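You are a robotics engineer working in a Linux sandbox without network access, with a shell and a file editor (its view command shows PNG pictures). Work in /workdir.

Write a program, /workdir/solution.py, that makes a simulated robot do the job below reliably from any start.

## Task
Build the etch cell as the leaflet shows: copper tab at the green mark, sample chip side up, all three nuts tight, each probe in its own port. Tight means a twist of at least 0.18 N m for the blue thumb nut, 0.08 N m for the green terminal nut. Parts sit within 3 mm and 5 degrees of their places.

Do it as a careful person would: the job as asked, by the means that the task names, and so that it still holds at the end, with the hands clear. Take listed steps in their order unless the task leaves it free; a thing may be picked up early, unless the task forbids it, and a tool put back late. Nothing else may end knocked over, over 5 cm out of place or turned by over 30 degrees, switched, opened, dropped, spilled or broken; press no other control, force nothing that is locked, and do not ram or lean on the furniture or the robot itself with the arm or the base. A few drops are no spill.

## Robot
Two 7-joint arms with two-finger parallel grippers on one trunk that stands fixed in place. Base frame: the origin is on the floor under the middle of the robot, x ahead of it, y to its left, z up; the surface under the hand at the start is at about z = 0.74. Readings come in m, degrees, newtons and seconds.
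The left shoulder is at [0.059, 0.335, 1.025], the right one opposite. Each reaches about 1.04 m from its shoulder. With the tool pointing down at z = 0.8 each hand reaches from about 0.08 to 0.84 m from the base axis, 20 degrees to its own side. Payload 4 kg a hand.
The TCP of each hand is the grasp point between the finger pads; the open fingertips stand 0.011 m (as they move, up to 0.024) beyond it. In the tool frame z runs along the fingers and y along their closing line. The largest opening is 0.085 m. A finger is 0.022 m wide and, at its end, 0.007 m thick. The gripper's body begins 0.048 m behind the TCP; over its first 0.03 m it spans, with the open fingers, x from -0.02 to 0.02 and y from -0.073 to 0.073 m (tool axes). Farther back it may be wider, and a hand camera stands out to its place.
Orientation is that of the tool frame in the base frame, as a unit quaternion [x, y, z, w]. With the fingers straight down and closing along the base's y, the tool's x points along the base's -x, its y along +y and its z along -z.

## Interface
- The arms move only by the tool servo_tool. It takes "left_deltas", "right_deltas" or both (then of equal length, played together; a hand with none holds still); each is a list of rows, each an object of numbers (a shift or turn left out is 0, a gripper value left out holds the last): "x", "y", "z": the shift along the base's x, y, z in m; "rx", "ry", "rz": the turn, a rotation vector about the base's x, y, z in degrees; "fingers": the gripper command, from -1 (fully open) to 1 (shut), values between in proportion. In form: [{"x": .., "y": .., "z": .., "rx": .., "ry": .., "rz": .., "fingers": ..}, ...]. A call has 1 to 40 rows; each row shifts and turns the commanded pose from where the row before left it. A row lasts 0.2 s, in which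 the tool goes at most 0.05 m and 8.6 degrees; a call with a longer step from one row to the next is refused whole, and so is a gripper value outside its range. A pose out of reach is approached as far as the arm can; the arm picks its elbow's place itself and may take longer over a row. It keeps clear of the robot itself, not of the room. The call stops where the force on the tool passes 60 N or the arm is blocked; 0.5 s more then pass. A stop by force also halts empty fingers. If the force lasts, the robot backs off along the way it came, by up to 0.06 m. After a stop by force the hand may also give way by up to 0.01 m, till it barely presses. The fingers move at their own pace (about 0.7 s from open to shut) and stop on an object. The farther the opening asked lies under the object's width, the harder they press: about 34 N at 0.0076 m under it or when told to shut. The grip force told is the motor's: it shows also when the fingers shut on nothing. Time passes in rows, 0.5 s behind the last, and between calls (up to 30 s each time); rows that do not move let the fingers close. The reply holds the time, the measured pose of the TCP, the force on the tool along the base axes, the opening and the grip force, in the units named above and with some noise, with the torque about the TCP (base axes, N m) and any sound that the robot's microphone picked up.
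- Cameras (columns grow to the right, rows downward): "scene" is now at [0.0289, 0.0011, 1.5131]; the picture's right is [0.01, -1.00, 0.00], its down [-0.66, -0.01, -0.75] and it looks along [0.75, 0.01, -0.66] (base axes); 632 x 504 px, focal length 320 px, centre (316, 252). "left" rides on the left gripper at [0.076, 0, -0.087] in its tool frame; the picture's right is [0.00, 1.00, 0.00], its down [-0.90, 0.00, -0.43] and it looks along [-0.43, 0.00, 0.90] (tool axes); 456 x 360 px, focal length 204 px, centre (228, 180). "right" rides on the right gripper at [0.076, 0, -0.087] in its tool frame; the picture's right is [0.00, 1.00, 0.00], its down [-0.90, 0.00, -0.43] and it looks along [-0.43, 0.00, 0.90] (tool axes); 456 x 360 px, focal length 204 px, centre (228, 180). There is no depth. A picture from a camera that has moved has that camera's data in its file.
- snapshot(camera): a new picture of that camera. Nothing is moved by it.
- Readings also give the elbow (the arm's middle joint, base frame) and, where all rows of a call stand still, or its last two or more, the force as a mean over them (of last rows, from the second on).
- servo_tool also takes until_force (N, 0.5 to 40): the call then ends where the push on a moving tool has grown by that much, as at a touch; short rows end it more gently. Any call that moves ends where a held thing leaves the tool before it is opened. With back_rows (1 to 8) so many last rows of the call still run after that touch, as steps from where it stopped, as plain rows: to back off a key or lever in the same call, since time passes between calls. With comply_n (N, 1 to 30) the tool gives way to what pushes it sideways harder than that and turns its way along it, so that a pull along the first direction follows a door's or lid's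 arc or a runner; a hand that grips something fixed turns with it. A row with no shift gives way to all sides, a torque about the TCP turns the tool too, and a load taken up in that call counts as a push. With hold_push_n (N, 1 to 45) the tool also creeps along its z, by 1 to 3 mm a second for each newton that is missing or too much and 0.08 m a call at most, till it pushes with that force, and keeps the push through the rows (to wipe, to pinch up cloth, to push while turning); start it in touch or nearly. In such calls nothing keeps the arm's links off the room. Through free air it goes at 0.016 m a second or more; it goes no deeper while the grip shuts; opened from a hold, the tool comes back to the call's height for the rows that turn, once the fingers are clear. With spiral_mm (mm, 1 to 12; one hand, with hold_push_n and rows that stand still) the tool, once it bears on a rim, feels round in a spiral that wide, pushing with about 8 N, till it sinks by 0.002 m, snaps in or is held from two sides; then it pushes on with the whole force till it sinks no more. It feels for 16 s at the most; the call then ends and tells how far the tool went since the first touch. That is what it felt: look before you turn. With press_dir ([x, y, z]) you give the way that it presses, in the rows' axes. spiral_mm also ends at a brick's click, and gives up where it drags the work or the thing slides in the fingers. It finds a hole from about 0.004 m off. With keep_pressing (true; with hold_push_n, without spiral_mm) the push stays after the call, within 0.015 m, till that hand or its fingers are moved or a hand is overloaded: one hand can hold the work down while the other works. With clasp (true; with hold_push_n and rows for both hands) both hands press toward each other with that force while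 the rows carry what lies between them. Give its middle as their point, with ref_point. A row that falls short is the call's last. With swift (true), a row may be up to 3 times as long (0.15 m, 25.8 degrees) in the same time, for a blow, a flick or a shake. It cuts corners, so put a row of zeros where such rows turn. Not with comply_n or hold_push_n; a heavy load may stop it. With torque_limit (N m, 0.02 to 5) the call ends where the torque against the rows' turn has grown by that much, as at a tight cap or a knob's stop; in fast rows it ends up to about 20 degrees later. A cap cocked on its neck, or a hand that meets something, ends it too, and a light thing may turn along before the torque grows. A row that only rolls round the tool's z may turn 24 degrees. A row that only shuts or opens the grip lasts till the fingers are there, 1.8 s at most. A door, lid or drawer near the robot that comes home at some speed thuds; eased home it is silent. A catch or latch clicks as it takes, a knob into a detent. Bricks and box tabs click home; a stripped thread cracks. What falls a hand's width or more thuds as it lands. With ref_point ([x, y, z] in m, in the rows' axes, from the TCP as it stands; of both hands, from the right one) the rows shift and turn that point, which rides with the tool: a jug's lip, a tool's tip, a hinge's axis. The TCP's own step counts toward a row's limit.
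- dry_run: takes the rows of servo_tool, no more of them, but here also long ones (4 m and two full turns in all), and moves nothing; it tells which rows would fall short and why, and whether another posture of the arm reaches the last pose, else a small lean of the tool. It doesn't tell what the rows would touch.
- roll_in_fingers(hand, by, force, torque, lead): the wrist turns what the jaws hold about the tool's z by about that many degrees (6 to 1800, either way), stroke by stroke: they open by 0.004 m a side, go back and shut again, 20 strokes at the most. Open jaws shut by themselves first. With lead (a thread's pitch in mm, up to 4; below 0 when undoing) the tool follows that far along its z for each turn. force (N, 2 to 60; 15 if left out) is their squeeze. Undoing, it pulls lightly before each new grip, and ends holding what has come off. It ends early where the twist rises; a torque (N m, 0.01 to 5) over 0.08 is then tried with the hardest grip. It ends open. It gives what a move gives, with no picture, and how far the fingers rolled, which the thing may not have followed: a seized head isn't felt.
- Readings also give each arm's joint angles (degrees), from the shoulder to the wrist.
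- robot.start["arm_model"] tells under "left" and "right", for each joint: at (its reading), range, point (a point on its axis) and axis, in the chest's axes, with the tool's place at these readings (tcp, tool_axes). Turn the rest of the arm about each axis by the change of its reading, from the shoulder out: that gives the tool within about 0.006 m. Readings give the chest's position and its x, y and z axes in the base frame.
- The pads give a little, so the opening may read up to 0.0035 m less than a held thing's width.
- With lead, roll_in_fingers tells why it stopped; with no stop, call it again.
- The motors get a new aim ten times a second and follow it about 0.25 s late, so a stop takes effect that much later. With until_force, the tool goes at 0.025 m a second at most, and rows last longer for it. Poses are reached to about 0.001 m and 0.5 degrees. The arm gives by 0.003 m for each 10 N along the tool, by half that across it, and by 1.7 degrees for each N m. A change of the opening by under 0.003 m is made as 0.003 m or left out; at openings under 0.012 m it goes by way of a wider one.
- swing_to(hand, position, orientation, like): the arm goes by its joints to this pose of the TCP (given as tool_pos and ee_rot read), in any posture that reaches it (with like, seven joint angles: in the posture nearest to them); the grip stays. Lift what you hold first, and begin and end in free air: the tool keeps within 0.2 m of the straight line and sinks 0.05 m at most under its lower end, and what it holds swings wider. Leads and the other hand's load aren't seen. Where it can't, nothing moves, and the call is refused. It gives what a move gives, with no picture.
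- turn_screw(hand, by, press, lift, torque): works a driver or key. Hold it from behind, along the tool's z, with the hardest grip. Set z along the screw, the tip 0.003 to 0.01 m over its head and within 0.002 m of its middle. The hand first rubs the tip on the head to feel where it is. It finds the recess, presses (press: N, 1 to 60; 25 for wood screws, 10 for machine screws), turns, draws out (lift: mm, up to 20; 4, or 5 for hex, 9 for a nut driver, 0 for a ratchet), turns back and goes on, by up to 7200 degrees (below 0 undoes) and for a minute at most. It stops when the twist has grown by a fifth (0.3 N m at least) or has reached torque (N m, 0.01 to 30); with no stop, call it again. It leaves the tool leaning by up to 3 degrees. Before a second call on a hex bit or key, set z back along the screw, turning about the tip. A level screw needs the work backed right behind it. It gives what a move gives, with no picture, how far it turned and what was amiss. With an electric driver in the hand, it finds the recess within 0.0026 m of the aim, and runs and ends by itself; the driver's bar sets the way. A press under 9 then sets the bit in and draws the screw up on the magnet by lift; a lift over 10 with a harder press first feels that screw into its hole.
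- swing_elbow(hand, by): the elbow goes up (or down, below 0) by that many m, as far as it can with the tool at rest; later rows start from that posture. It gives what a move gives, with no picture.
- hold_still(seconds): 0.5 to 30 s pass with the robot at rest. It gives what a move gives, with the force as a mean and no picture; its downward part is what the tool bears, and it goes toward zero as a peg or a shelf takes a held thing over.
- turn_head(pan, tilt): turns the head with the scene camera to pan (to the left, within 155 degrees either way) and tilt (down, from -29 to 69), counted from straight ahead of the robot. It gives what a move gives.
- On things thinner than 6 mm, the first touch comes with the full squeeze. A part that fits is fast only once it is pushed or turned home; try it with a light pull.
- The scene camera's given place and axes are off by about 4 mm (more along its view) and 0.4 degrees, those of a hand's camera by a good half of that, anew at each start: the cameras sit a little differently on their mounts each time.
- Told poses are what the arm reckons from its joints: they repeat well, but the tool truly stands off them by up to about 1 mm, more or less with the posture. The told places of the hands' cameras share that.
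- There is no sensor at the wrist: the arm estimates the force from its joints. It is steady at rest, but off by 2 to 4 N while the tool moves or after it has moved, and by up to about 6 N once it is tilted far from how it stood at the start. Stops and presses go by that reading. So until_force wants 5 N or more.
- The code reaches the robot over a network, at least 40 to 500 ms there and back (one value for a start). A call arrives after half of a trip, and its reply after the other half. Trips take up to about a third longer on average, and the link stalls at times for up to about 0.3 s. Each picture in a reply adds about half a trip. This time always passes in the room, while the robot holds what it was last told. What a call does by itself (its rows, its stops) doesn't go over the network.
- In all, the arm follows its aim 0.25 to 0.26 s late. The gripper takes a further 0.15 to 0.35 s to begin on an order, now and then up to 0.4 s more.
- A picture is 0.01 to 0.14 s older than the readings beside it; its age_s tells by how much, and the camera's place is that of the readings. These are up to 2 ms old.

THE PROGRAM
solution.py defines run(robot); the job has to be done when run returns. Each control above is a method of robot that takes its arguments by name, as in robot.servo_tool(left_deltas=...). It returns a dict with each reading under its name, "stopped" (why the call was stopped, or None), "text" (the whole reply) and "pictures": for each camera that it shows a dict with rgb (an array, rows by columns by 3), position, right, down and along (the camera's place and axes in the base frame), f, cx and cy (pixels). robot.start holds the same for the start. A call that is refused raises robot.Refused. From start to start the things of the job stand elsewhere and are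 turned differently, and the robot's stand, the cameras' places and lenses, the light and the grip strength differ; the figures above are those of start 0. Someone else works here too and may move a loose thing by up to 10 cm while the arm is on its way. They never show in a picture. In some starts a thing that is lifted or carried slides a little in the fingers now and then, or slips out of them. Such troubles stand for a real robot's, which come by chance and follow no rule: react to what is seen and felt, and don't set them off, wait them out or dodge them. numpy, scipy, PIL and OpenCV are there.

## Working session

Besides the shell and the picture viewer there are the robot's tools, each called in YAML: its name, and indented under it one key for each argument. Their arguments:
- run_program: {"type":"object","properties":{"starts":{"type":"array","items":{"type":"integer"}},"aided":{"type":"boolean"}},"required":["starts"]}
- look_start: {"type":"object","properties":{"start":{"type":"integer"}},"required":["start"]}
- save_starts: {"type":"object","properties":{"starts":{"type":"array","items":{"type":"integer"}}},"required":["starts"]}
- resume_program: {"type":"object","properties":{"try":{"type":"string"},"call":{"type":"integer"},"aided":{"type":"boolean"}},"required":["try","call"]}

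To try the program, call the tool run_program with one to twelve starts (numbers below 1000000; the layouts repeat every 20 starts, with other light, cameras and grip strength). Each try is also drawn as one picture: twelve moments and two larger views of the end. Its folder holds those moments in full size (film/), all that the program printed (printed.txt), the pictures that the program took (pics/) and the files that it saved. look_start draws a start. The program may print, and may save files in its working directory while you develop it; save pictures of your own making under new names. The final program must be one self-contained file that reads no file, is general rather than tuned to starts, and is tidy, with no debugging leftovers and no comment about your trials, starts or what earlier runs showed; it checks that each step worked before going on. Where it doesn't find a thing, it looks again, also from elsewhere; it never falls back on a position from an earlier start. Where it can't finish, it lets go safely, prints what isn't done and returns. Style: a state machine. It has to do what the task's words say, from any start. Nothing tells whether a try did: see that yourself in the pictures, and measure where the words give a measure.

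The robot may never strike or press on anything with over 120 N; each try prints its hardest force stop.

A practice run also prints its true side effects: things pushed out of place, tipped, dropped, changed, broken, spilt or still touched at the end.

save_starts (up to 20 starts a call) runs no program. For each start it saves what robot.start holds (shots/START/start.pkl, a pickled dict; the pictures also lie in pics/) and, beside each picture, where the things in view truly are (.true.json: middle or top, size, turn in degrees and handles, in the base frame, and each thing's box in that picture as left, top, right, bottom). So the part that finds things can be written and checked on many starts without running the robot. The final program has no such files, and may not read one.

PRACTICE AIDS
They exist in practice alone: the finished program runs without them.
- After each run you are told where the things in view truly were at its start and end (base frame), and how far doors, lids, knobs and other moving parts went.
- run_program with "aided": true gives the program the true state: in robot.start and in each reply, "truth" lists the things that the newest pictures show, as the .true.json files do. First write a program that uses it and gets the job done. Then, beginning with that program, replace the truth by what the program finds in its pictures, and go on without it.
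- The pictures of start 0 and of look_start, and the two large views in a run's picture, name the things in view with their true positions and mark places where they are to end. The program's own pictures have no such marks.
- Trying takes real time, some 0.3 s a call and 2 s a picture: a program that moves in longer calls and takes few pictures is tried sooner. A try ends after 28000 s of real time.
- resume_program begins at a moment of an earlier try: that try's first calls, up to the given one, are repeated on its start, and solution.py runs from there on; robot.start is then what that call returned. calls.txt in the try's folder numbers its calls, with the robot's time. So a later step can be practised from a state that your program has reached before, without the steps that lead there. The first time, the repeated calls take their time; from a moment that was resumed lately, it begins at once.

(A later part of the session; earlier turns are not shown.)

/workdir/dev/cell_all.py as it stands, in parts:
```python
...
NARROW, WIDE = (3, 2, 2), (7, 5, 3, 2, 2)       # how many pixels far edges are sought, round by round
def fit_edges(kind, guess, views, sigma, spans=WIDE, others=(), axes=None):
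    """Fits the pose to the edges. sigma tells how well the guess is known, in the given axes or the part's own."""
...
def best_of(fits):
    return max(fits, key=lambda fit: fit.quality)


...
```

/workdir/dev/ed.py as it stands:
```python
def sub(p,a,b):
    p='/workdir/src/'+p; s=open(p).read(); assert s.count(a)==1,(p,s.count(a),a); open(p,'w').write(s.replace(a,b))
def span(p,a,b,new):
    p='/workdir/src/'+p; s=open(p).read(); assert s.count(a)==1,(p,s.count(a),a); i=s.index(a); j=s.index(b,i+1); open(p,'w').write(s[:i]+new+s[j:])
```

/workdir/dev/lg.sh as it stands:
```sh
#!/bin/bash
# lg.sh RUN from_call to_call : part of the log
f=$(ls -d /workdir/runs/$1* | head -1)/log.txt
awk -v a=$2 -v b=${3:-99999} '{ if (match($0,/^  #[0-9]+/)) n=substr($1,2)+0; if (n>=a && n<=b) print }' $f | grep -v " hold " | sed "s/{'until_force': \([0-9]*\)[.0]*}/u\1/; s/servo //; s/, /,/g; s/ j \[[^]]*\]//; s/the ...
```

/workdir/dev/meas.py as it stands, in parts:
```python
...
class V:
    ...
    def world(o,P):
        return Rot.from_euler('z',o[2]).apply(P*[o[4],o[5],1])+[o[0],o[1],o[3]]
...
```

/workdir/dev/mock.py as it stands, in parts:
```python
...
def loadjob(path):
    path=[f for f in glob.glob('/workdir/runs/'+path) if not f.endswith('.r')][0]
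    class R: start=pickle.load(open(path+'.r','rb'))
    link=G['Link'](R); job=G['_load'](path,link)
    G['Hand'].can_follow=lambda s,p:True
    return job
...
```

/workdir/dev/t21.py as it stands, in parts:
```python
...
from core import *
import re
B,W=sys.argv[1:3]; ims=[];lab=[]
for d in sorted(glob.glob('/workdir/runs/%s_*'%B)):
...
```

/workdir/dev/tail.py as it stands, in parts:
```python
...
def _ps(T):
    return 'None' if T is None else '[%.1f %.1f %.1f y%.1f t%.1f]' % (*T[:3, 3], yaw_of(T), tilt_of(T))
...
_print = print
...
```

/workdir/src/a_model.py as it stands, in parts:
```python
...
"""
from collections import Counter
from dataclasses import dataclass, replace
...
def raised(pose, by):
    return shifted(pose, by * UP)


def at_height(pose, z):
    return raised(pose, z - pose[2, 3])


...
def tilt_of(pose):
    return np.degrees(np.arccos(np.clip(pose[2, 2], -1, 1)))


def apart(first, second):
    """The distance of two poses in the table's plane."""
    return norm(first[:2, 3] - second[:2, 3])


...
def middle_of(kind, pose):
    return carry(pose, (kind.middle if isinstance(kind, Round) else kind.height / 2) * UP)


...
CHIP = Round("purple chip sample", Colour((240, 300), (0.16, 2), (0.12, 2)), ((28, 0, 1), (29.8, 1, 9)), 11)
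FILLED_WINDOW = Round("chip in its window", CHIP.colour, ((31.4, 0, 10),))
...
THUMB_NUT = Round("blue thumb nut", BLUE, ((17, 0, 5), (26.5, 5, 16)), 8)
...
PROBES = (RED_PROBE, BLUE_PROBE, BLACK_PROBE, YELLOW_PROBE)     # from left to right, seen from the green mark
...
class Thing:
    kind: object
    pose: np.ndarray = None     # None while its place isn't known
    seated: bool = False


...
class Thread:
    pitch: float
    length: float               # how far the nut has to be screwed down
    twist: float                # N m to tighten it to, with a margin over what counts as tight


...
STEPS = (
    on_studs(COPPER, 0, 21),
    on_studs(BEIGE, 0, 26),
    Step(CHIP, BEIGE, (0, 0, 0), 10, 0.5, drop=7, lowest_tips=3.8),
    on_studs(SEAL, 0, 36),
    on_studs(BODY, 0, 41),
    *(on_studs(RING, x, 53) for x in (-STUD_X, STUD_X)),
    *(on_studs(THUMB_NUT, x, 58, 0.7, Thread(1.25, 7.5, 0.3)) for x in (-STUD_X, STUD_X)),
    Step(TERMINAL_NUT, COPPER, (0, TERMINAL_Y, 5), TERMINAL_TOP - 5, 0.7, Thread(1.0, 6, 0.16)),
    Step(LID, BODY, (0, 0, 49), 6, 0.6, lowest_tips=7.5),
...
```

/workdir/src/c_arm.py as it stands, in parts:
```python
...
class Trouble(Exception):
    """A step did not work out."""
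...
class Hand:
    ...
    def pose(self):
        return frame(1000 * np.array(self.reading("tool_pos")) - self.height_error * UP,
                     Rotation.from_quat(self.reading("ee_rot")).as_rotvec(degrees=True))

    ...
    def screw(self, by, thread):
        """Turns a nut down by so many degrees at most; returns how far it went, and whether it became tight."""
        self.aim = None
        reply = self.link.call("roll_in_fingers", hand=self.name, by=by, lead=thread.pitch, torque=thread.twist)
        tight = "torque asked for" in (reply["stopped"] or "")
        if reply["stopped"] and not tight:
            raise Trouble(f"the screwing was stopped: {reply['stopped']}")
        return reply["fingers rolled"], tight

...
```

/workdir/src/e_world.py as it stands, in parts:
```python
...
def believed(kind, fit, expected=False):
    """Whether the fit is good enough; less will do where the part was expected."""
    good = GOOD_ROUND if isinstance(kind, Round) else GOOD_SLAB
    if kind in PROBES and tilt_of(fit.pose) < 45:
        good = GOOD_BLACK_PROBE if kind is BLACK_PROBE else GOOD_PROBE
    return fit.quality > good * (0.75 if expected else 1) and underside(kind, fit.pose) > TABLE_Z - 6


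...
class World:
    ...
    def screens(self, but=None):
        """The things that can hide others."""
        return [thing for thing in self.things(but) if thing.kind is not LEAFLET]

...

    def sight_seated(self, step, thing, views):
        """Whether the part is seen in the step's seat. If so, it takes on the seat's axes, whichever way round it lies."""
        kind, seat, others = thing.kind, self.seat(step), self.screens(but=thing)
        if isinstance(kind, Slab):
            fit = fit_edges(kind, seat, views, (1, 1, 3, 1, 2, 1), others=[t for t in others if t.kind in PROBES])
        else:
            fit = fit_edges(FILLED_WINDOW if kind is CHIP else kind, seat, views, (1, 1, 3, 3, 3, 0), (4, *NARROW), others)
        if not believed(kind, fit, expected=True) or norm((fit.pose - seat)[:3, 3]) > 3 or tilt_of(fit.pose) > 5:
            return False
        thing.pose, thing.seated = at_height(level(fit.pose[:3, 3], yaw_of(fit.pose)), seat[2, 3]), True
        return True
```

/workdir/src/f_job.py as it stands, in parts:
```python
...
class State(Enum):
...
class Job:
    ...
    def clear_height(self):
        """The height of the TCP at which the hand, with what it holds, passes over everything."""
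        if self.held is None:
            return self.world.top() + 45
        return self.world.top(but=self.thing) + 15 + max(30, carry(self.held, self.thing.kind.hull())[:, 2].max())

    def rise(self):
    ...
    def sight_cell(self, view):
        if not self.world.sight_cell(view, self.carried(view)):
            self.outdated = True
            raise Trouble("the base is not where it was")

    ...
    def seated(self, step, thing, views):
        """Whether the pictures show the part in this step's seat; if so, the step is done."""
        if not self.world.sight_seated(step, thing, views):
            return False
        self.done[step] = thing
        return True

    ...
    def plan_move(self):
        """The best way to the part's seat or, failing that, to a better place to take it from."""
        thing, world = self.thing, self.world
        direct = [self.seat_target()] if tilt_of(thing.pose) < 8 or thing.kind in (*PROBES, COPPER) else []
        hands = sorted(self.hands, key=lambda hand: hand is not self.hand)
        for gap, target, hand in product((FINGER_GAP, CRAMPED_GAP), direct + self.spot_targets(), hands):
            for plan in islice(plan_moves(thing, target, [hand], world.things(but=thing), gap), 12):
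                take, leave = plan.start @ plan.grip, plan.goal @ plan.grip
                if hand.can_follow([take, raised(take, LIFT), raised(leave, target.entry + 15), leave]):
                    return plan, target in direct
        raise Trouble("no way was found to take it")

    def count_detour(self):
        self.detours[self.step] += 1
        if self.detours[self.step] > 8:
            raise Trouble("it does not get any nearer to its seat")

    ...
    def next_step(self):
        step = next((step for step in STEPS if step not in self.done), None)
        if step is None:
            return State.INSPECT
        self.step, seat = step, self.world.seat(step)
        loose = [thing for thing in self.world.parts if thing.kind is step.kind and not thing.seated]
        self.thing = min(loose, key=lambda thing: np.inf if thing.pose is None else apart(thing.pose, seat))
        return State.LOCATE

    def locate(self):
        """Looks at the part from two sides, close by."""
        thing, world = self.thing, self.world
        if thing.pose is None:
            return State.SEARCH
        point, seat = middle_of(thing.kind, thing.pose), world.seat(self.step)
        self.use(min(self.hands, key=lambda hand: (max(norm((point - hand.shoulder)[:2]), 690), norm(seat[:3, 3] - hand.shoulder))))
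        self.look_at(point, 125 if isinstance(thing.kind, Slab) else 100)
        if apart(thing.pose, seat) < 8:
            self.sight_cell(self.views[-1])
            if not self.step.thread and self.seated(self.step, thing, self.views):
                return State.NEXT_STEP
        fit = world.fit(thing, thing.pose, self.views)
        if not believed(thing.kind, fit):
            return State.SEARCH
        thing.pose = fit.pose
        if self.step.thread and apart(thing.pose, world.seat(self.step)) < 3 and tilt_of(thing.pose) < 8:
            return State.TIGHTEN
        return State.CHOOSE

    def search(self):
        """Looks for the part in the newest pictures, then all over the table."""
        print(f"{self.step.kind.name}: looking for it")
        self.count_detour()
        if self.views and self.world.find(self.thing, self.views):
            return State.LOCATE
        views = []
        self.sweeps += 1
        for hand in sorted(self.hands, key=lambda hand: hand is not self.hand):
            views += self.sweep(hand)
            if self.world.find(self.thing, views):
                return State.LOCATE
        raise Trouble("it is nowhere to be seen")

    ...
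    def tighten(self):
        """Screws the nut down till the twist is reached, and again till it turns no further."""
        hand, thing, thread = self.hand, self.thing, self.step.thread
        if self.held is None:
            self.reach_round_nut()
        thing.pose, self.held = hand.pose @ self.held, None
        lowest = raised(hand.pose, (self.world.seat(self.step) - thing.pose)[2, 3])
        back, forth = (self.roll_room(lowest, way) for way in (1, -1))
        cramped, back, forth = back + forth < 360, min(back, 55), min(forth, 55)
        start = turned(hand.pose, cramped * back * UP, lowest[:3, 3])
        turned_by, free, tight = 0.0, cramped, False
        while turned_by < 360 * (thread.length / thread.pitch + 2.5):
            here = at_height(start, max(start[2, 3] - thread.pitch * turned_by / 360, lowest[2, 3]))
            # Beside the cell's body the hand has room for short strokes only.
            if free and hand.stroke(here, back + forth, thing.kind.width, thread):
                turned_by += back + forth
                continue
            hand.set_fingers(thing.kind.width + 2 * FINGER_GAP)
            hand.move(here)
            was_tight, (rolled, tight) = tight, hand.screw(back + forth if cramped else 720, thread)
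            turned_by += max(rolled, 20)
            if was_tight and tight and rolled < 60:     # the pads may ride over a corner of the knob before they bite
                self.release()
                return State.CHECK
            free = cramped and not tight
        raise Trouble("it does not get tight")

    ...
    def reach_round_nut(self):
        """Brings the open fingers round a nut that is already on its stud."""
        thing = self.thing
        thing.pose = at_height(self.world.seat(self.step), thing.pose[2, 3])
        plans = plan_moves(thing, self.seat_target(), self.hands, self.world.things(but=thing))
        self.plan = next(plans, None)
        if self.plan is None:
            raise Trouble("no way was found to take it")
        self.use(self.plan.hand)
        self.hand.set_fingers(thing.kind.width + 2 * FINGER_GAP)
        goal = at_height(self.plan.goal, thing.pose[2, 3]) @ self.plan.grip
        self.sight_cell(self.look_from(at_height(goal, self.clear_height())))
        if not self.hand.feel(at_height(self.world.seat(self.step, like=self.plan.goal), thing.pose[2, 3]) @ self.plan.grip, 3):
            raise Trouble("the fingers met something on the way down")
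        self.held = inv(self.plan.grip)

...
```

```bash
cd /workdir/dev; ./lg.sh 022_start79 440 512 260
```

```text
  #440 t871 r n1  pos [520.2,-380.1,777.5] F [0.1,-1.0,1.2] open 25.5 gf 24 
  #441 t873 r n7  pos [520.4,-379.8,832.7] F [0.9,-0.3,0.0] open 25.5 gf 23 
    edge blue thumb nut [443] q1.00 [520.5 -379.5 802.5 y-120.3 t0.2] d(0.00 -0.01 -0.00 | 0.0 -0.0 -0.0)
== ALIGN blue thumb nut call 443 real 1477
  #444 t879 r n20  pos [629.2,-125.0,882.0] F [-0.9,-1.3,-0.8] open 25.5 gf 23 
    edge blue thumb nut [446] q0.97 [629.0 -124.7 852.7 y-90.0 t0.0] d(-0.19 -0.02 -0.00 | 0.0 -0.0 -0.0)
    edge base [446] q1.00 [634.3 -38.1 740.0 y-93.3 t0.0] d(-1.15 -0.31 -0.04 | 0.0 0.0 0.2)
    edge base [446] q0.99 [634.3 -38.1 740.0 y-93.3 t0.0] d(-1.15 -0.31 -0.04 | 0.0 0.0 0.2)
  #447 t882 r n8 u7 pos [629.3,-124.5,852.9] F [-0.9,-1.1,0.6] open 25.5 gf 24 
    edge base [449] q0.99 [634.5 -37.7 740.0 y-93.3 t0.0] d(-0.40 0.18 0.04 | 0.0 0.0 0.1)
  #450 t884 r n1 u7 pos [629.8,-123.4,851.2] F [-0.8,-0.8,1.0] open 25.5 gf 24 
    edge base [452] q1.00 [634.6 -37.6 739.8 y-93.2 t0.0] d(-0.07 0.11 -0.23 | 0.0 0.0 0.0)
== INSERT blue thumb nut call 452 real 1490
  #453 t888 r n10 u7 pos [629.2,-123.7,840.2] F [0.1,-0.9,0.5] open 25.5 gf 24 
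    edge blue thumb nut [455] q0.97 [629.5 -123.3 811.2 y-90.0 t0.4] d(0.06 -0.01 -0.00 | -0.0 -0.0 0.0)
  #456 t890 r n1 u9 pos [629.4,-123.5,838.1] F [0.7,-0.7,0.8] open 25.5 gf 24 
  #457 t892 r n6 u7 pos [629.4,-123.2,835.0] F [-0.5,0.6,5.1] open 24.9 gf 24 
== TIGHTEN blue thumb nut call 457 real 1509
  #458 t894 r n1  pos [629.5,-123.9,832.8] F [-0.2,-0.3,0.3] open 36.3 gf 0 
  #459 t895 r n2  pos [629.5,-122.7,834.5] F [-0.3,-0.7,0.6] open 36.3 gf 0 
  #460 t945 roll_ r n0 {'by': 720,'lead': 1.25,'torque': 0.3} pos [629.0,-123.2,830.6] F [0.0,-1.4,-0.5] open 38.4 gf 0  yaw 90 tq -0.08
      fingers rolled: 720.0 | strokes: 5
  #461 t945 r n1  pos [629.0,-123.2,830.6] F [0.0,-1.3,-0.5] open 38.4 gf 0 
  #462 t953 r n35  pos [629.1,-122.7,833.2] F [-1.9,-1.1,0.9] open 38.4 gf 0 
  #463 t1003 roll_ r n0 {'by': 720,'lead': 1.25,'torque': 0.3} pos [629.1,-123.4,829.0] F [-0.1,-0.5,1.1] open 38.4 gf 0  yaw 90 tq -0.01
      fingers rolled: 720.0 | strokes: 5
  #464 t1004 r n1  pos [629.1,-123.4,829.0] F [0.0,-0.4,1.1] open 38.4 gf 0 
  #465 t1012 r n35  pos [629.4,-123.4,829.5] F [-0.8,-1.0,-0.2] open 38.4 gf 0 
  #466 t1070 roll_ r n0 {'by': 720,'lead': 1.25,'torque': 0.3} pos [628.9,-123.6,825.1] F [-1.1,-1.4,0.1] open 38.4 gf 0 STOP it turns too hard,or the strokes slip,at about 0.26 N m yaw 119 tq 0.03
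      fingers rolled: 680.0 | strokes: 6
PRINT blue thumb nut: the screwing was stopped: it turns too hard,or the strokes slip,at about 0.26 N m
== RECOVER blue thumb nut call 466 real 2118
  #467 t1072 r n1  pos [628.8,-123.6,825.1] F [-1.1,-1.4,0.1] open 35.7 gf 0 
  #468 t1073 r n4 u7 pos [629.0,-123.7,837.2] F [1.1,-1.4,-0.6] open 35.7 gf 0 
  #469 t1074 r n3  pos [629.0,-123.8,882.1] F [-0.2,-0.7,-1.5] open 35.7 gf 0 
== NEXT_STEP blue thumb nut call 469 real 2122
== LOCATE blue thumb nut call 469 real 2122
  #470 t1076 r n1  pos [629.0,-123.8,881.8] F [-0.3,-0.6,-1.5] open 85.2 gf 0 
  #471 t1080 r n16  pos [638.8,-120.2,917.2] F [-0.2,-1.3,1.0] open 85.2 gf 0 
  #474 t1085 r n17  pos [628.9,-112.8,917.1] F [-0.6,0.5,0.3] open 85.2 gf 0 
    edge base [476] q0.98 [634.9 -38.2 740.1 y-93.4 t0.0] d(0.59 0.29 0.08 | 0.0 0.0 -0.2)
    edge base [476] q0.97 [634.9 -38.2 740.1 y-93.4 t0.0] d(0.60 0.29 0.07 | 0.0 0.0 -0.2)
    any blue thumb nut [476,473] q0.90 [627.5 -133.2 804.2 y83.7 t56.8] d(-1.82 -10.46 -1.26 | -36.1 49.6 73.2)
== CHOOSE blue thumb nut call 476 real 2136
  #477 dry every row is in reach
== PICK blue thumb nut call 477 real 2137
    plan right spot grip (-16.27 0.00 -24.15 | 0.0 50.0 0.0) take [631.4 -122.5 831.0 y-101.2 t7.6] leave [469.0 -16.2 764.2 y-93.4 t50.0]
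  #478 t1089 r n1  pos [628.9,-112.7,917.1] F [-0.6,0.5,0.3] open 36.3 gf 0 
  #479 t1091 r n8  pos [631.5,-122.5,864.2] F [1.6,-0.5,0.0] open 36.3 gf 0 
    patch blue thumb nut [481] q0.89 [626.9 -133.9 802.5 y-96.3 t56.8] d(-1.05 -0.40 -1.64 | -0.0 0.0 -0.0)
  #482 t1094 r n7 u7 pos [631.1,-122.9,836.9] F [-0.4,-1.4,0.5] open 36.3 gf 0 
  #483 t1096 r n4 u7 pos [631.5,-122.9,831.6] F [-0.3,-1.4,0.1] open 36.3 gf 0 
  #484 t1097 r n1  pos [631.1,-122.8,831.8] F [-0.5,-0.9,-0.3] open 25.2 gf 23 
  #485 t1098 r n7  pos [631.0,-122.4,879.3] F [0.5,-1.0,1.2] open 0.0 gf 18 STOP stopped in row 6 (right hand): the held thing left the tool; the commanded pose is now the measured one
PRINT blue thumb nut: the right hand did not get where it was sent: stopped in row 6 (right hand): the held thing left the tool; the commanded pose is now the measured one
== RECOVER blue thumb nut call 485 real 2159
== NEXT_STEP blue thumb nut call 485 real 2159
== LOCATE blue thumb nut call 485 real 2159
  #486 t1100 r n1  pos [630.7,-122.3,879.7] F [0.5,-1.5,0.7] open 85.2 gf 0 
  #487 t1102 r n7  pos [635.1,-116.7,881.9] F [0.2,0.0,0.7] open 85.2 gf 0 
  #490 t1108 r n17  pos [621.9,-117.9,881.5] F [0.4,-1.0,-0.6] open 85.2 gf 0 
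    any blue thumb nut [492,489] q0.23 [638.3 -134.1 782.6 y-6.2 t92.6] d(9.01 -9.47 39.34 | -123.5 13.1 117.9)
== SEARCH blue thumb nut call 492 real 2171
PRINT blue thumb nut: looking for it
    any blue thumb nut [492,489] q0.16 [608.5 -144.5 755.7 y0.0 t0.0] d(1.50 5.39 11.21 | 0.0 0.0 0.0)
    any blue thumb nut [489,492] q0.65 [760.6 -249.9 790.2 y-173.9 t93.9] d(-30.27 37.29 45.70 | -9.6 93.5 9.6)
    any blue thumb nut [492] q0.87 [642.5 51.3 791.7 y0.0 t0.0] d(-19.63 -31.93 47.18 | 0.0 0.0 0.0)
    any blue thumb nut [489,492] q0.10 [651.2 -141.4 756.6 y178.9 t43.8] d(6.18 5.34 12.11 | 66.6 6.1 -166.4)
    any blue thumb nut [489] q0.60 [829.7 -276.9 768.1 y-36.6 t87.5] d(7.41 3.82 23.63 | 21.2 85.7 -22.7)
    any blue thumb nut [489,492] q0.92 [756.2 -239.4 802.2 y39.5 t83.7] d(-20.02 7.31 22.73 | -24.3 81.2 28.1)
    any blue thumb nut [492,489] q0.91 [623.8 -134.1 804.7 y85.1 t59.4] d(5.00 0.12 25.21 | -39.9 50.6 74.3)
== LOCATE blue thumb nut call 492 real 2178
  #493 t1117 r n1  pos [622.0,-117.8,881.8] F [0.4,-1.0,-0.6] open 85.2 gf 0 
  #494 t1122 r n20  pos [634.0,-119.4,911.2] F [0.6,-1.5,-0.7] open 85.2 gf 0 
  #497 t1127 r n17  pos [621.0,-115.9,910.5] F [0.0,-1.7,0.6] open 85.2 gf 0 
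    any blue thumb nut [499,496] q0.88 [625.1 -125.3 797.0 y0.0 t0.0] d(-0.29 -0.07 -2.60 | 0.0 0.0 0.0)
== CHOOSE blue thumb nut call 499 real 2197
  #500 dry every row is in reach
== PICK blue thumb nut call 500 real 2198
    plan right seat grip (-0.00 0.00 -28.38 | 0.0 0.0 0.0) take [625.1 -125.3 825.3 y-135.0 t0.0] leave [629.7 -124.1 826.5 y-90.0 t0.0]
  #501 t1130 r n1  pos [621.1,-115.8,910.6] F [0.0,-1.8,0.5] open 36.9 gf 0 
  #502 t1134 r n17  pos [625.5,-125.6,858.1] F [0.5,0.2,-0.7] open 37.2 gf 0 
    round blue thumb nut [504] q0.82 [624.3 -125.4 797.0 y-135.0 t0.0] d(0.66 -0.47 0.00 | 0.0 0.0 0.0)
  #505 t1138 r n7 u7 pos [624.4,-124.9,831.5] F [0.9,0.3,0.0] open 37.2 gf 0 
  #506 t1139 r n4 u7 pos [624.4,-125.0,826.3] F [0.6,-0.4,0.4] open 37.2 gf 0 
  #507 t1140 r n1  pos [624.3,-125.3,826.3] F [0.9,-0.2,0.1] open 26.4 gf 24 
  #508 t1142 r n7  pos [624.6,-125.2,876.1] F [0.5,-0.9,-0.5] open 0.0 gf 19 STOP stopped in row 6 (right hand): the held thing left the tool; the commanded pose is now the measured one
PRINT blue thumb nut: the right hand did not get where it was sent: stopped in row 6 (right hand): the held thing left the tool; the commanded pose is now the measured one
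== RECOVER blue thumb nut call 508 real 2222
  #509 t1144 r n1  pos [624.6,-125.3,876.2] F [0.4,-0.9,-0.2] open 36.9 gf 0 
  #510 t1145 r n4 u7 pos [624.2,-125.4,888.0] F [0.1,-0.5,-0.3] open 36.9 gf 0 
== SURVEY blue thumb nut call 510 real 2225
  #511 t1149 swing r n0  pos [419.7,-520.2,980.0] F [0.1,-1.0,0.4] open 36.9 gf 0 
  #512 t1150 l n1  pos [419.9,520.1,979.9] F [0.2,0.0,0.0] open 85.2 gf 0 
```

```bash
cd /workdir/dev; ./lg.sh 022_start72 494 530 260; grep -h "roll_ " ../runs/022*/log.txt | grep -o "STOP.*" | cut -c1-100 | sed 's/yaw.*//' | sort | uniq -c
```

```text
  #494 t1039 roll_ r n0 {'by': 720,'lead': 1.25,'torque': 0.3} pos [666.7,-119.1,832.4] F [1.6,-1.1,0.7] open 38.4 gf 0  yaw 90 tq 0.12
      fingers rolled: 720.0 | strokes: 5
  #495 t1040 r n1  pos [666.7,-119.1,832.4] F [1.7,-1.0,0.8] open 38.4 gf 0 
  #496 t1048 r n35  pos [666.9,-119.0,832.2] F [2.0,-0.9,-0.7] open 38.4 gf 0 
  #497 t1098 roll_ r n0 {'by': 720,'lead': 1.25,'torque': 0.3} pos [666.3,-119.4,829.9] F [1.3,-0.3,-0.5] open 38.4 gf 0  yaw 90 tq 0.25
      fingers rolled: 720.0 | strokes: 5
  #498 t1098 r n1  pos [666.3,-119.4,830.0] F [1.3,-0.3,-0.5] open 38.4 gf 0 
  #499 t1106 r n35  pos [666.3,-119.6,829.8] F [1.9,-0.8,-0.2] open 38.4 gf 0 
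  #500 t1166 roll_ r n0 {'by': 720,'lead': 1.25,'torque': 0.3} pos [666.6,-119.8,827.1] F [1.4,-0.8,0.2] open 38.9 gf 0 STOP it turns too hard,or the strokes slip,at about 0.28 N m yaw 112 tq 0.12
      fingers rolled: 680.0 | strokes: 6
PRINT blue thumb nut: the screwing was stopped: it turns too hard,or the strokes slip,at about 0.28 N m
== RECOVER blue thumb nut call 500 real 2171
  #501 t1167 r n1  pos [666.6,-119.8,827.1] F [1.4,-0.8,0.2] open 35.5 gf 0 
  #502 t1168 r n4 u7 pos [666.6,-119.5,839.2] F [2.0,-0.6,-0.4] open 35.5 gf 0 
  #503 t1170 r n3  pos [666.7,-119.8,880.9] F [2.1,-0.4,-1.1] open 35.5 gf 0 
== NEXT_STEP blue thumb nut call 503 real 2176
== LOCATE blue thumb nut call 503 real 2176
  #504 t1172 r n1  pos [666.5,-119.8,880.9] F [2.1,-0.2,-1.0] open 84.7 gf 0 
  #505 t1177 r n24  pos [671.8,-112.0,915.4] F [1.7,0.2,-0.4] open 84.7 gf 0 
  #508 t1182 r n16  pos [659.4,-112.4,916.2] F [1.6,-1.0,-0.3] open 84.7 gf 0 
    edge base [510] q1.00 [660.1 -34.2 739.7 y-85.8 t0.0] d(0.16 -0.01 -0.26 | 0.0 0.0 0.0)
    edge base [510] q1.00 [660.1 -34.2 739.7 y-85.8 t0.0] d(0.16 -0.01 -0.26 | 0.0 0.0 0.0)
    any blue thumb nut [507,510] q0.91 [666.6 -120.5 796.0 y0.0 t0.0] d(0.25 -1.06 -9.26 | 0.0 0.0 0.0)
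== TIGHTEN blue thumb nut call 510 real 2191
  #511 t1186 r n1  pos [659.4,-112.4,916.2] F [1.5,-1.0,-0.4] open 36.5 gf 0 
  #512 t1188 r n9  pos [666.2,-119.8,880.1] F [3.0,-0.8,0.9] open 36.5 gf 0 
    edge base [514] q1.00 [660.1 -34.1 739.4 y-85.7 t0.0] d(-0.08 -0.05 -0.56 | 0.0 0.0 0.0)
    edge base [514] q1.00 [660.1 -34.1 739.4 y-85.7 t0.0] d(-0.08 -0.06 -0.56 | 0.0 0.0 0.0)
  #515 t1194 r n19 u7 pos [666.4,-120.6,823.6] F [2.2,-1.1,-0.2] open 36.5 gf 0 
  #516 t1196 r n1  pos [666.4,-120.5,824.0] F [2.3,-1.2,-0.2] open 36.5 gf 0 
  #517 t1197 r n2  pos [666.2,-120.5,825.4] F [2.3,-1.2,-0.5] open 36.5 gf 0 
  #518 t1210 roll_ r n0 {'by': 720,'lead': 1.25,'torque': 0.3} pos [665.8,-120.8,825.5] F [1.5,0.1,0.4] open 40.3 gf 0 STOP the twist at the wrist rose to the torque asked for yaw -113 tq 0.19
      fingers rolled: 22.0 | strokes: 2
  #519 t1211 r n1  pos [665.8,-120.8,825.5] F [1.5,0.2,0.4] open 36.5 gf 0 
  #520 t1213 r n7  pos [666.0,-121.0,825.5] F [0.9,0.1,1.5] open 36.5 gf 0 
  #521 t1229 roll_ r n0 {'by': 720,'lead': 1.25,'torque': 0.3} pos [666.7,-120.6,825.8] F [0.8,-0.4,0.2] open 40.3 gf 0 STOP the twist at the wrist rose to the torque asked for yaw -71 tq 0.09
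      fingers rolled: 45.0 | strokes: 2
  #522 t1230 r n1  pos [666.7,-120.6,825.8] F [0.9,-0.4,0.1] open 36.5 gf 0 
  #523 t1232 r n4 u7 pos [667.0,-121.1,838.3] F [0.5,-0.8,-1.1] open 36.5 gf 0 
== CHECK blue thumb nut call 523 real 2331
  #524 t1233 r n3  pos [666.5,-121.3,881.2] F [2.8,-0.5,-0.2] open 36.5 gf 0 
  #525 t1235 r n1  pos [666.4,-121.7,880.5] F [3.0,-0.6,-0.3] open 85.2 gf 0 
  #526 t1238 r n12  pos [672.3,-110.6,908.2] F [1.1,-1.1,-1.0] open 85.2 gf 0 
  #529 t1243 r n16  pos [659.5,-112.7,907.8] F [1.7,-0.7,-0.1] open 85.2 gf 0 
    edge base [531] q1.00 [660.3 -34.1 739.7 y-85.8 t0.0] d(-0.03 0.19 -0.26 | 0.0 0.0 -0.0)
    edge base [531] q1.00 [660.3 -34.1 739.7 y-85.8 t0.0] d(-0.03 0.19 -0.26 | 0.0 0.0 -0.0)
    edge blue thumb nut [528,531] q0.99 [666.6 -119.9 797.5 y-85.8 t0.4] d(0.05 -0.05 -0.20 | -0.4 0.0 0.0)
== NEXT_STEP blue thumb nut call 531 real 2345
== LOCATE green terminal nut call 531 real 2345
      1 STOP it turns too hard, or the strokes slip, at about 0.26 N m 
      1 STOP it turns too hard, or the strokes slip, at about 0.28 N m 
     68 STOP the twist at the wrist rose to the torque asked for 
```

```bash
cd /workdir/dev; for r in ../runs/0{1,2}*; do [ -f $r/log.txt ] || continue; n=$(grep -c "^== PICK" $r/log.txt); s=$(grep -c "^PRINT.*\(left the tool\|no longer in the fingers\)" $r/log.txt); m=$(grep -c "^PRINT.*no longer where" $r/log.txt); [ $n -gt 4 ] && echo -n "$(basename $r):p$n,s$s,m$m  "; done; echo; grep -h "^PRINT.*\(left the tool\|no longer in the fingers\)" ../runs/021*/log.txt | cut -c1-120; cat t27.py; cat mock.py
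```

```text
017_start2:p11,s0,m0  018_start20:p18,s0,m1  018_start21:p16,s0,m2  018_start22:p6,s0,m0  018_start23:p6,s0,m0  018_start25:p6,s0,m0  018_start26:p7,s0,m4  018_start35:p6,s0,m0  018_start39:p17,s0,m1  021_start40:p18,s0,m0  021_start41:p18,s0,m1  021_start43:p18,s0,m1  021_start44:p20,s0,m0  021_start45:p20,s1,m0  021_start46:p5,s1,m0  021_start48:p19,s0,m1  021_start49:p22,s4,m0  021_start50:p18,s0,m1  021_start52:p5,s1,m1  021_start57:p7,s0,m0  021_start58:p18,s0,m0  022_start60:p17,s0,m1  022_start62:p17,s0,m1  022_start66:p21,s0,m1  022_start67:p16,s0,m0  022_start71:p16,s0,m0  022_start72:p18,s0,m0  022_start73:p16,s0,m0  022_start74:p16,s0,m0  022_start75:p15,s0,m0  022_start76:p17,s0,m1  022_start77:p16,s0,m0  022_start79:p12,s2,m1  
PRINT orange ring: the right hand did not get where it was sent: stopped in row 17 (right hand): the held thing left the
PRINT beige sample plate: the left hand did not get where it was sent: stopped in row 5 (left hand): the held thing left
PRINT beige sample plate: the left hand did not get where it was sent: stopped in row 6 (left hand): the held thing left
PRINT white cell body: the right hand did not get where it was sent: stopped in row 7 (right hand): the held thing left 
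PRINT orange ring: the right hand did not get where it was sent: stopped in row 19 (right hand): the held thing left the
PRINT green terminal nut: the left hand did not get where it was sent: stopped in row 16 (left hand): the held thing lef
PRINT black seal plate: the left hand did not get where it was sent: stopped in row 13 (left hand): the held thing left 
# random landings: how often does the planner find no way?  t27.py part
import mock,glob,sys,time,collections
rng=np.random.default_rng(int(sys.argv[1])); R=collections.defaultdict(list); out=[]
files=[f for s in (41,43,49,50,58) for f in sorted(glob.glob('/workdir/runs/021_start%d/states/*_PICK'%s))]
for f in files[int(sys.argv[1])::2]:
  for rep in range(3):
    job=loadjob(f[14:]); th=job.thing; k=th.kind; W=job.world
    if not job.to_seat: break
    a,b=th.pose[:3,3],W.seat(job.step)[:3,3]; obs=W.things(but=th)
    for _ in range(300):
        p=a+(b-a)*rng.uniform(.1,.9)+np.append(rng.normal(0,25,2),0); ok=False
        for z in (740,748,756,760):
            if isinstance(k,Slab): P=level((p[0],p[1],z),yaw_of(th.pose)+rng.normal(0,30)); pts=np.vstack([np.array(list(product(np.linspace(-1,1,25)*bx.length/2+bx.x,np.linspace(-1,1,7)*bx.width/2+bx.y,(bx.bottom,)))) for bx in k.boxes])
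            elif k in PROBES or (k in NUTS and rep==0): P=centred_at(k,(p[0],p[1],z+k.width/2),90,rng.uniform(0,360)); pts=k.hull()
            else: P=level((p[0],p[1],z)); pts=k.hull()
            Q=carry(P,pts)
            if room_among(obs,Q+[0,0,.6],np.zeros(len(Q)))>0:
                ok= z==740 or (room_among(obs,carry(P,pts*[.3,.3,1])-[0,0,.4],np.zeros(len(Q)))<=0) or isinstance(k,Slab); break
        if ok: break
    else: continue
    th.pose=P; t0=time.time(); res='NO'
    for i in range(4):
        try: pl,seat=job.plan_move()
        except Trouble: break
        if seat: res='ok%d'%i; break
        th.pose=at_height(pl.goal,pl.goal[2,3]-(underside(k,pl.goal)-740)); job.hand=pl.hand
    R[k.name if k not in PROBES else 'probe'].append(res)
    if res=='NO': _print(f[-27:],k.name,_ps(P),'at',i,[o.kind.name for o in obs if room_among([o],Q+[0,0,.6],np.zeros(len(Q)))<15],'%.0fs'%(time.time()-t0),flush=True)
for k,v in R.items(): _print(k,dict(collections.Counter(v)))
import os,glob,sys,json,time
os.environ['OMP_NUM_THREADS']='1'
import __main__
src=''.join(open(f).read() for f in sorted(glob.glob('/workdir/src/*.py')))+open('/workdir/dev/tail.py').read()
open('/workdir/dev/cell_all.py','w').write(src)
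G=__main__.__dict__
exec(compile(src,'/workdir/dev/cell_all.py','exec'),G)
G['_LOG']=open('/dev/null','w')
import pickle,numpy as np
np.set_printoptions(precision=2,suppress=True,linewidth=200)
def loadjob(path):
    path=[f for f in glob.glob('/workdir/runs/'+path) if not f.endswith('.r')][0]
    class R: start=pickle.load(open(path+'.r','rb'))
    link=G['Link'](R); job=G['_load'](path,link)
    G['Hand'].can_follow=lambda s,p:True
    return job
G['loadjob']=loadjob
```

```bash
cd /workdir/dev; ./lg.sh 022_start77 470 500 200 | cut -c1-200 | head -50
```

```text
  #470 t1266 r n1  pos [661.3,-4.4,908.4] F [-0.5,1.0,-0.3] open 85.2 gf 0 
  #471 t1271 r n21  pos [802.6,-81.5,878.7] F [0.4,-0.2,0.1] open 85.2 gf 0 
  #474 t1277 r n19  pos [793.4,-76.4,876.7] F [-0.4,0.1,-0.1] open 85.2 gf 0 
    any green terminal nut [473,476] q0.40 [833.5 -83.7 754.9 y-35.1 t90.1] d(8.88 -7.22 11.07 | -113.5 25.3 113.3)
== SEARCH green terminal nut call 476 real 2271
PRINT green terminal nut: looking for it
  #477 t1281 r n1  pos [793.4,-76.4,877.0] F [-0.5,0.1,-0.3] open 85.2 gf 0 
  #478 t1289 r n33  pos [539.5,-39.9,949.6] F [-0.2,0.2,0.2] open 85.2 gf 0 
  #481 t1294 r n8  pos [639.9,-190.7,949.2] F [-0.1,-0.1,-2.0] open 85.2 gf 0 
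  #484 t1298 r n7  pos [539.1,-330.3,949.6] F [0.3,0.6,-0.5] open 85.2 gf 0 
  #487 t1302 r n7  pos [640.3,-450.7,949.5] F [-1.1,-0.2,-0.4] open 85.2 gf 0 
    any green terminal nut [480] q0.52 [598.7 58.6 760.1 y28.5 t93.9] d(11.40 -5.04 15.61 | 125.6 14.4 -117.6)
    any green terminal nut [480] q0.90 [525.8 437.8 744.2 y0.0 t0.0] d(0.18 -0.69 -0.31 | 0.0 0.0 0.0)
== LOCATE green terminal nut call 489 real 2299
  #490 t1313 swing r n0  pos [420.1,-520.2,980.0] F [0.0,0.2,-1.6] open 85.2 gf 0 
  #491 t1314 l n1  pos [420.0,520.0,980.2] F [-0.3,1.4,-1.5] open 84.8 gf 0 
  #492 t1319 l n22  pos [535.2,441.1,880.2] F [-0.1,1.5,-0.2] open 84.8 gf 0 
  #495 t1325 l n17  pos [530.5,429.2,879.8] F [-0.4,-0.3,0.1] open 84.8 gf 0 
    any green terminal nut [497,494] q0.98 [526.7 430.3 747.2 y0.0 t0.0] d(0.96 -7.46 3.03 | 0.0 0.0 0.0)
== CHOOSE green terminal nut call 497 real 2323
  #498 dry every row is in reach
== PICK green terminal nut call 498 real 2324
    plan left seat grip (-0.00 0.00 -28.66 | 0.0 0.0 0.0) take [526.7 430.3 776.7 y120.0 t0.0] leave [600.2 67.7 794.5 y15.0 t0.0]
  #499 t1330 l n1  pos [530.5,429.0,879.9] F [-0.4,-0.3,0.1] open 31.2 gf 0 
  #500 t1332 l n6  pos [526.7,430.5,808.9] F [-2.3,-1.2,-0.9] open 31.2 gf 0 
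```

```bash
cd /workdir/dev; python3 - <<'E'
from ed import *
sub('a_model.py','''    twist: float                # N m to tighten it to, with a margin over what counts as tight
''','''    tight: float                # the twist in N m that counts as tight
    twist: float                # and the one to tighten it to
''')
sub('a_model.py','Thread(1.25, 7.5, 0.3)','Thread(1.25, 7.5, 0.18, 0.3)')
sub('a_model.py','Thread(1.0, 6, 0.16)','Thread(1.0, 6, 0.08, 0.16)')
sub('a_model.py','from collections import Counter','import re\nfrom collections import Counter')
sub('c_arm.py','''        tight = "torque asked for" in (reply["stopped"] or "")
        if reply["stopped"] and not tight:
            raise Trouble(f"the screwing was stopped: {reply['stopped']}")
''','''        stopped = reply["stopped"] or ""
        slipping = re.search(r"slip, at about ([\\d.]+) N m", stopped)
        tight = "torque asked for" in stopped or bool(slipping) and float(slipping[1]) > 1.1 * thread.tight
        if stopped and not tight:
            raise Trouble(f"the screwing was stopped: {stopped}")
''')
span('e_world.py','    def sight_seated(self','        thing.pose, thing.seated = at_height','''    def fit_in_seat(self, step, thing, views, height=0.0):
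        """The part's pose if it is seen in the step's seat, or this high over it; else None."""
        kind, place, others = thing.kind, raised(self.seat(step), height), self.screens(but=thing)
        if isinstance(kind, Slab):
            fit = fit_edges(kind, place, views, (1, 1, 3, 1, 2, 1), others=[t for t in others if t.kind in PROBES])
        else:
            fit = fit_edges(FILLED_WINDOW if kind is CHIP else kind, place, views, (1, 1, 3, 3, 3, 0), (4, *NARROW), others)
        there = believed(kind, fit, expected=True) and norm((fit.pose - place)[:3, 3]) < 3 and tilt_of(fit.pose) < 5
        return fit if there else None

    def sight_on_stud(self, step, thing, views):
        """Whether a nut is seen on its stud, screwed down or not."""
        fits = [fit for share in (0, 0.5, 1) if (fit := self.fit_in_seat(step, thing, views, share * step.thread.length))]
        if fits:
            thing.pose = best_of(fits).pose
        return bool(fits)

    def sight_seated(self, step, thing, views):
        """Whether the part is seen in the step's seat. If so, it takes on the seat's axes, whichever way round it lies."""
        fit, seat = self.fit_in_seat(step, thing, views), self.seat(step)
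        if fit is None:
            return False
''')
sub('e_world.py','''The part's pose if it is seen in the step's seat, or this high over it; else None.''','''The part's fit if it is seen this high over the step's seat; else None.''')
span('f_job.py','        if apart(thing.pose, seat) < 8:','    def search(self):','''        if apart(thing.pose, seat) < 25:
            self.sight_cell(self.views[-1])
            if step.thread and world.sight_on_stud(step, thing, self.views):
                return State.TIGHTEN
            if not step.thread and self.seated(step, thing, self.views):
                return State.NEXT_STEP
        thing.seated = False
        fit = world.fit(thing, thing.pose, self.views)
        if not believed(thing.kind, fit):
            return State.SEARCH
        thing.pose = fit.pose
        if step.thread and norm((middle_of(thing.kind, thing.pose) - world.seat(step)[:3, 3])[:2]) < 10:
            return State.TIGHTEN        # so near to the stud, it can only be on it
        return State.CHOOSE

''')
sub('f_job.py','''        thing, world = self.thing, self.world
        if thing.pose is None:
            return State.SEARCH
        point, seat = middle_of(thing.kind, thing.pose), world.seat(self.step)
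''','''        step, thing, world = self.step, self.thing, self.world
        if thing.pose is None:
            return State.SEARCH
        point, seat = middle_of(thing.kind, thing.pose), world.seat(step)
''')
sub('f_job.py','''if thing.kind is step.kind and not thing.seated]''','''if thing.kind is step.kind and thing not in self.done.values()]''')
sub('f_job.py','''        thing.pose, self.held = hand.pose @ self.held, None
        lowest''','''        thing.pose, thing.seated, self.held = hand.pose @ self.held, True, None
        lowest''')
sub('f_job.py','''        hand, thing, thread = self.hand, self.thing, self.step.thread
        if self.held is None:
            self.reach_round_nut()
''','''        if self.held is None:
            self.reach_round_nut()
        hand, thing, thread = self.hand, self.thing, self.step.thread
''')
sub('f_job.py','''        thing = self.thing
        thing.pose = at_height(self.world.seat(self.step), thing.pose[2, 3])
''','''        thing, seat = self.thing, self.world.seat(self.step)
        thing.pose = raised(seat, np.clip((middle_of(thing.kind, thing.pose) - middle_of(thing.kind, seat))[2], 0, self.step.thread.length))
''')
sub('f_job.py','''        if self.detours[self.step] > 8:''','''        if self.detours[self.step] % 6 == 0:''')
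sub('a_model.py','''    seated: bool = False
''','''    seated: bool = False        # whether it is on the cell, and goes where that goes
''')
E
cat > t29.py <<'E'
# stud fit on the recovery views of start 79 and 72
import mock,glob
for r in ('022_start79','022_start72'):
  for f in sorted(glob.glob('/workdir/runs/%s/states/*'%r)):
    if f.endswith('.r') or not f.endswith(('SEARCH','CHOOSE','TIGHTEN')): continue
    job=loadjob(f[14:])
    if job.step is not STEPS[8] and r[-2:]=='79' or job.step.kind is not THUMB_NUT or len(job.views)<2 or job.thing.pose is None: continue
    d=apart(job.thing.pose,job.world.seat(job.step))
    job.world.sight_cell(job.views[-1])
    ok=job.world.sight_on_stud(job.step,job.thing,job.views)
    _print(f[-12:],'%.0f'%d,[v.n for v in job.views],ok,_ps(job.thing.pose),_ps(job.world.seat(job.step)))
E
python3 t29.py
```

```text
/0432_CHOOSE 277 [429, 432] False [520.0 -379.3 748.0 y0.0 t0.0] [629.2 -125.1 798.1 y-93.6 t0.0]
0457_TIGHTEN 279 [429, 432] False [519.8 -379.5 748.0 y-120.0 t0.0] [629.8 -123.5 797.8 y-93.2 t0.0]
/0476_CHOOSE 9 [473, 476] True [629.6 -124.5 797.8 y-93.4 t0.1] [629.7 -124.1 798.1 y-93.4 t0.0]
/0492_SEARCH 9 [489, 492] True [625.2 -125.4 798.0 y-94.7 t1.0] [625.3 -124.9 798.1 y-94.7 t0.0]
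/0499_CHOOSE 5 [496, 499] True [625.3 -125.0 798.2 y-94.7 t0.5] [625.4 -124.7 798.1 y-94.7 t0.0]
/0546_SEARCH 685 [543, 546] False [393.5 519.8 758.8 y-179.4 t168.6] [621.3 -126.4 799.0 y-95.5 t0.0]
/0567_SEARCH 43 [564, 567] True [620.5 -126.7 798.1 y-95.8 t0.4] [620.2 -126.2 797.4 y-95.8 t0.0]
/0574_SEARCH 197 [571, 574] False [765.2 -260.2 780.4 y121.5 t90.0] [619.0 -126.0 798.0 y-95.1 t0.0]
/0595_SEARCH 180 [592, 595] True [620.1 -126.4 797.8 y-95.9 t3.1] [620.0 -126.6 797.9 y-95.9 t0.0]
/0603_SEARCH 37 [600, 603] True [621.1 -127.0 798.1 y-96.0 t1.7] [621.7 -126.6 797.9 y-96.0 t0.0]
/0610_SEARCH 192 [607, 610] True [617.4 -124.4 796.6 y-95.9 t0.9] [617.5 -123.6 796.4 y-95.9 t0.0]
/0617_SEARCH 75 [614, 617] True [621.4 -126.5 798.5 y-95.9 t0.3] [622.2 -126.5 798.4 y-95.9 t0.0]
/0624_SEARCH 20 [621, 624] True [621.2 -127.3 798.6 y-96.2 t2.1] [621.6 -127.2 798.2 y-96.2 t0.0]
/0632_SEARCH 20 [629, 632] True [620.7 -126.5 798.3 y-96.0 t0.8] [621.2 -126.7 798.0 y-96.0 t0.0]
/0639_SEARCH 20 [636, 639] True [621.0 -127.1 799.2 y-96.1 t1.3] [621.6 -127.0 798.1 y-96.1 t0.0]
/0675_CHOOSE 723 [672, 675] False [307.5 524.8 764.0 y-180.0 t180.0] [621.2 -126.3 798.1 y-96.0 t0.0]
/0351_CHOOSE 414 [348, 351] False [506.2 -334.7 748.0 y0.0 t0.0] [653.8 51.6 797.6 y-85.8 t0.0]
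/0378_CHOOSE 171 [375, 378] False [490.8 0.8 740.0 y0.0 t0.0] [657.4 52.3 798.4 y-85.7 t0.0]
0410_TIGHTEN 172 [375, 378] False [490.8 0.6 740.0 y75.0 t0.0] [657.4 52.3 798.4 y-85.8 t0.0]
/0443_CHOOSE 352 [440, 443] False [486.5 -422.0 742.6 y179.9 t22.4] [667.1 -119.8 797.9 y-85.9 t0.0]
/0469_CHOOSE 214 [466, 469] False [490.0 -0.0 740.0 y0.0 t0.0] [669.4 -119.7 798.5 y-85.7 t0.0]
0491_TIGHTEN 213 [466, 469] False [490.0 0.1 740.0 y-75.0 t0.0] [669.4 -119.7 798.5 y-85.7 t0.0]
0510_TIGHTEN 1 [507, 510] True [666.6 -120.2 797.1 y-85.8 t0.4] [666.5 -120.0 797.7 y-85.8 t0.0]
```

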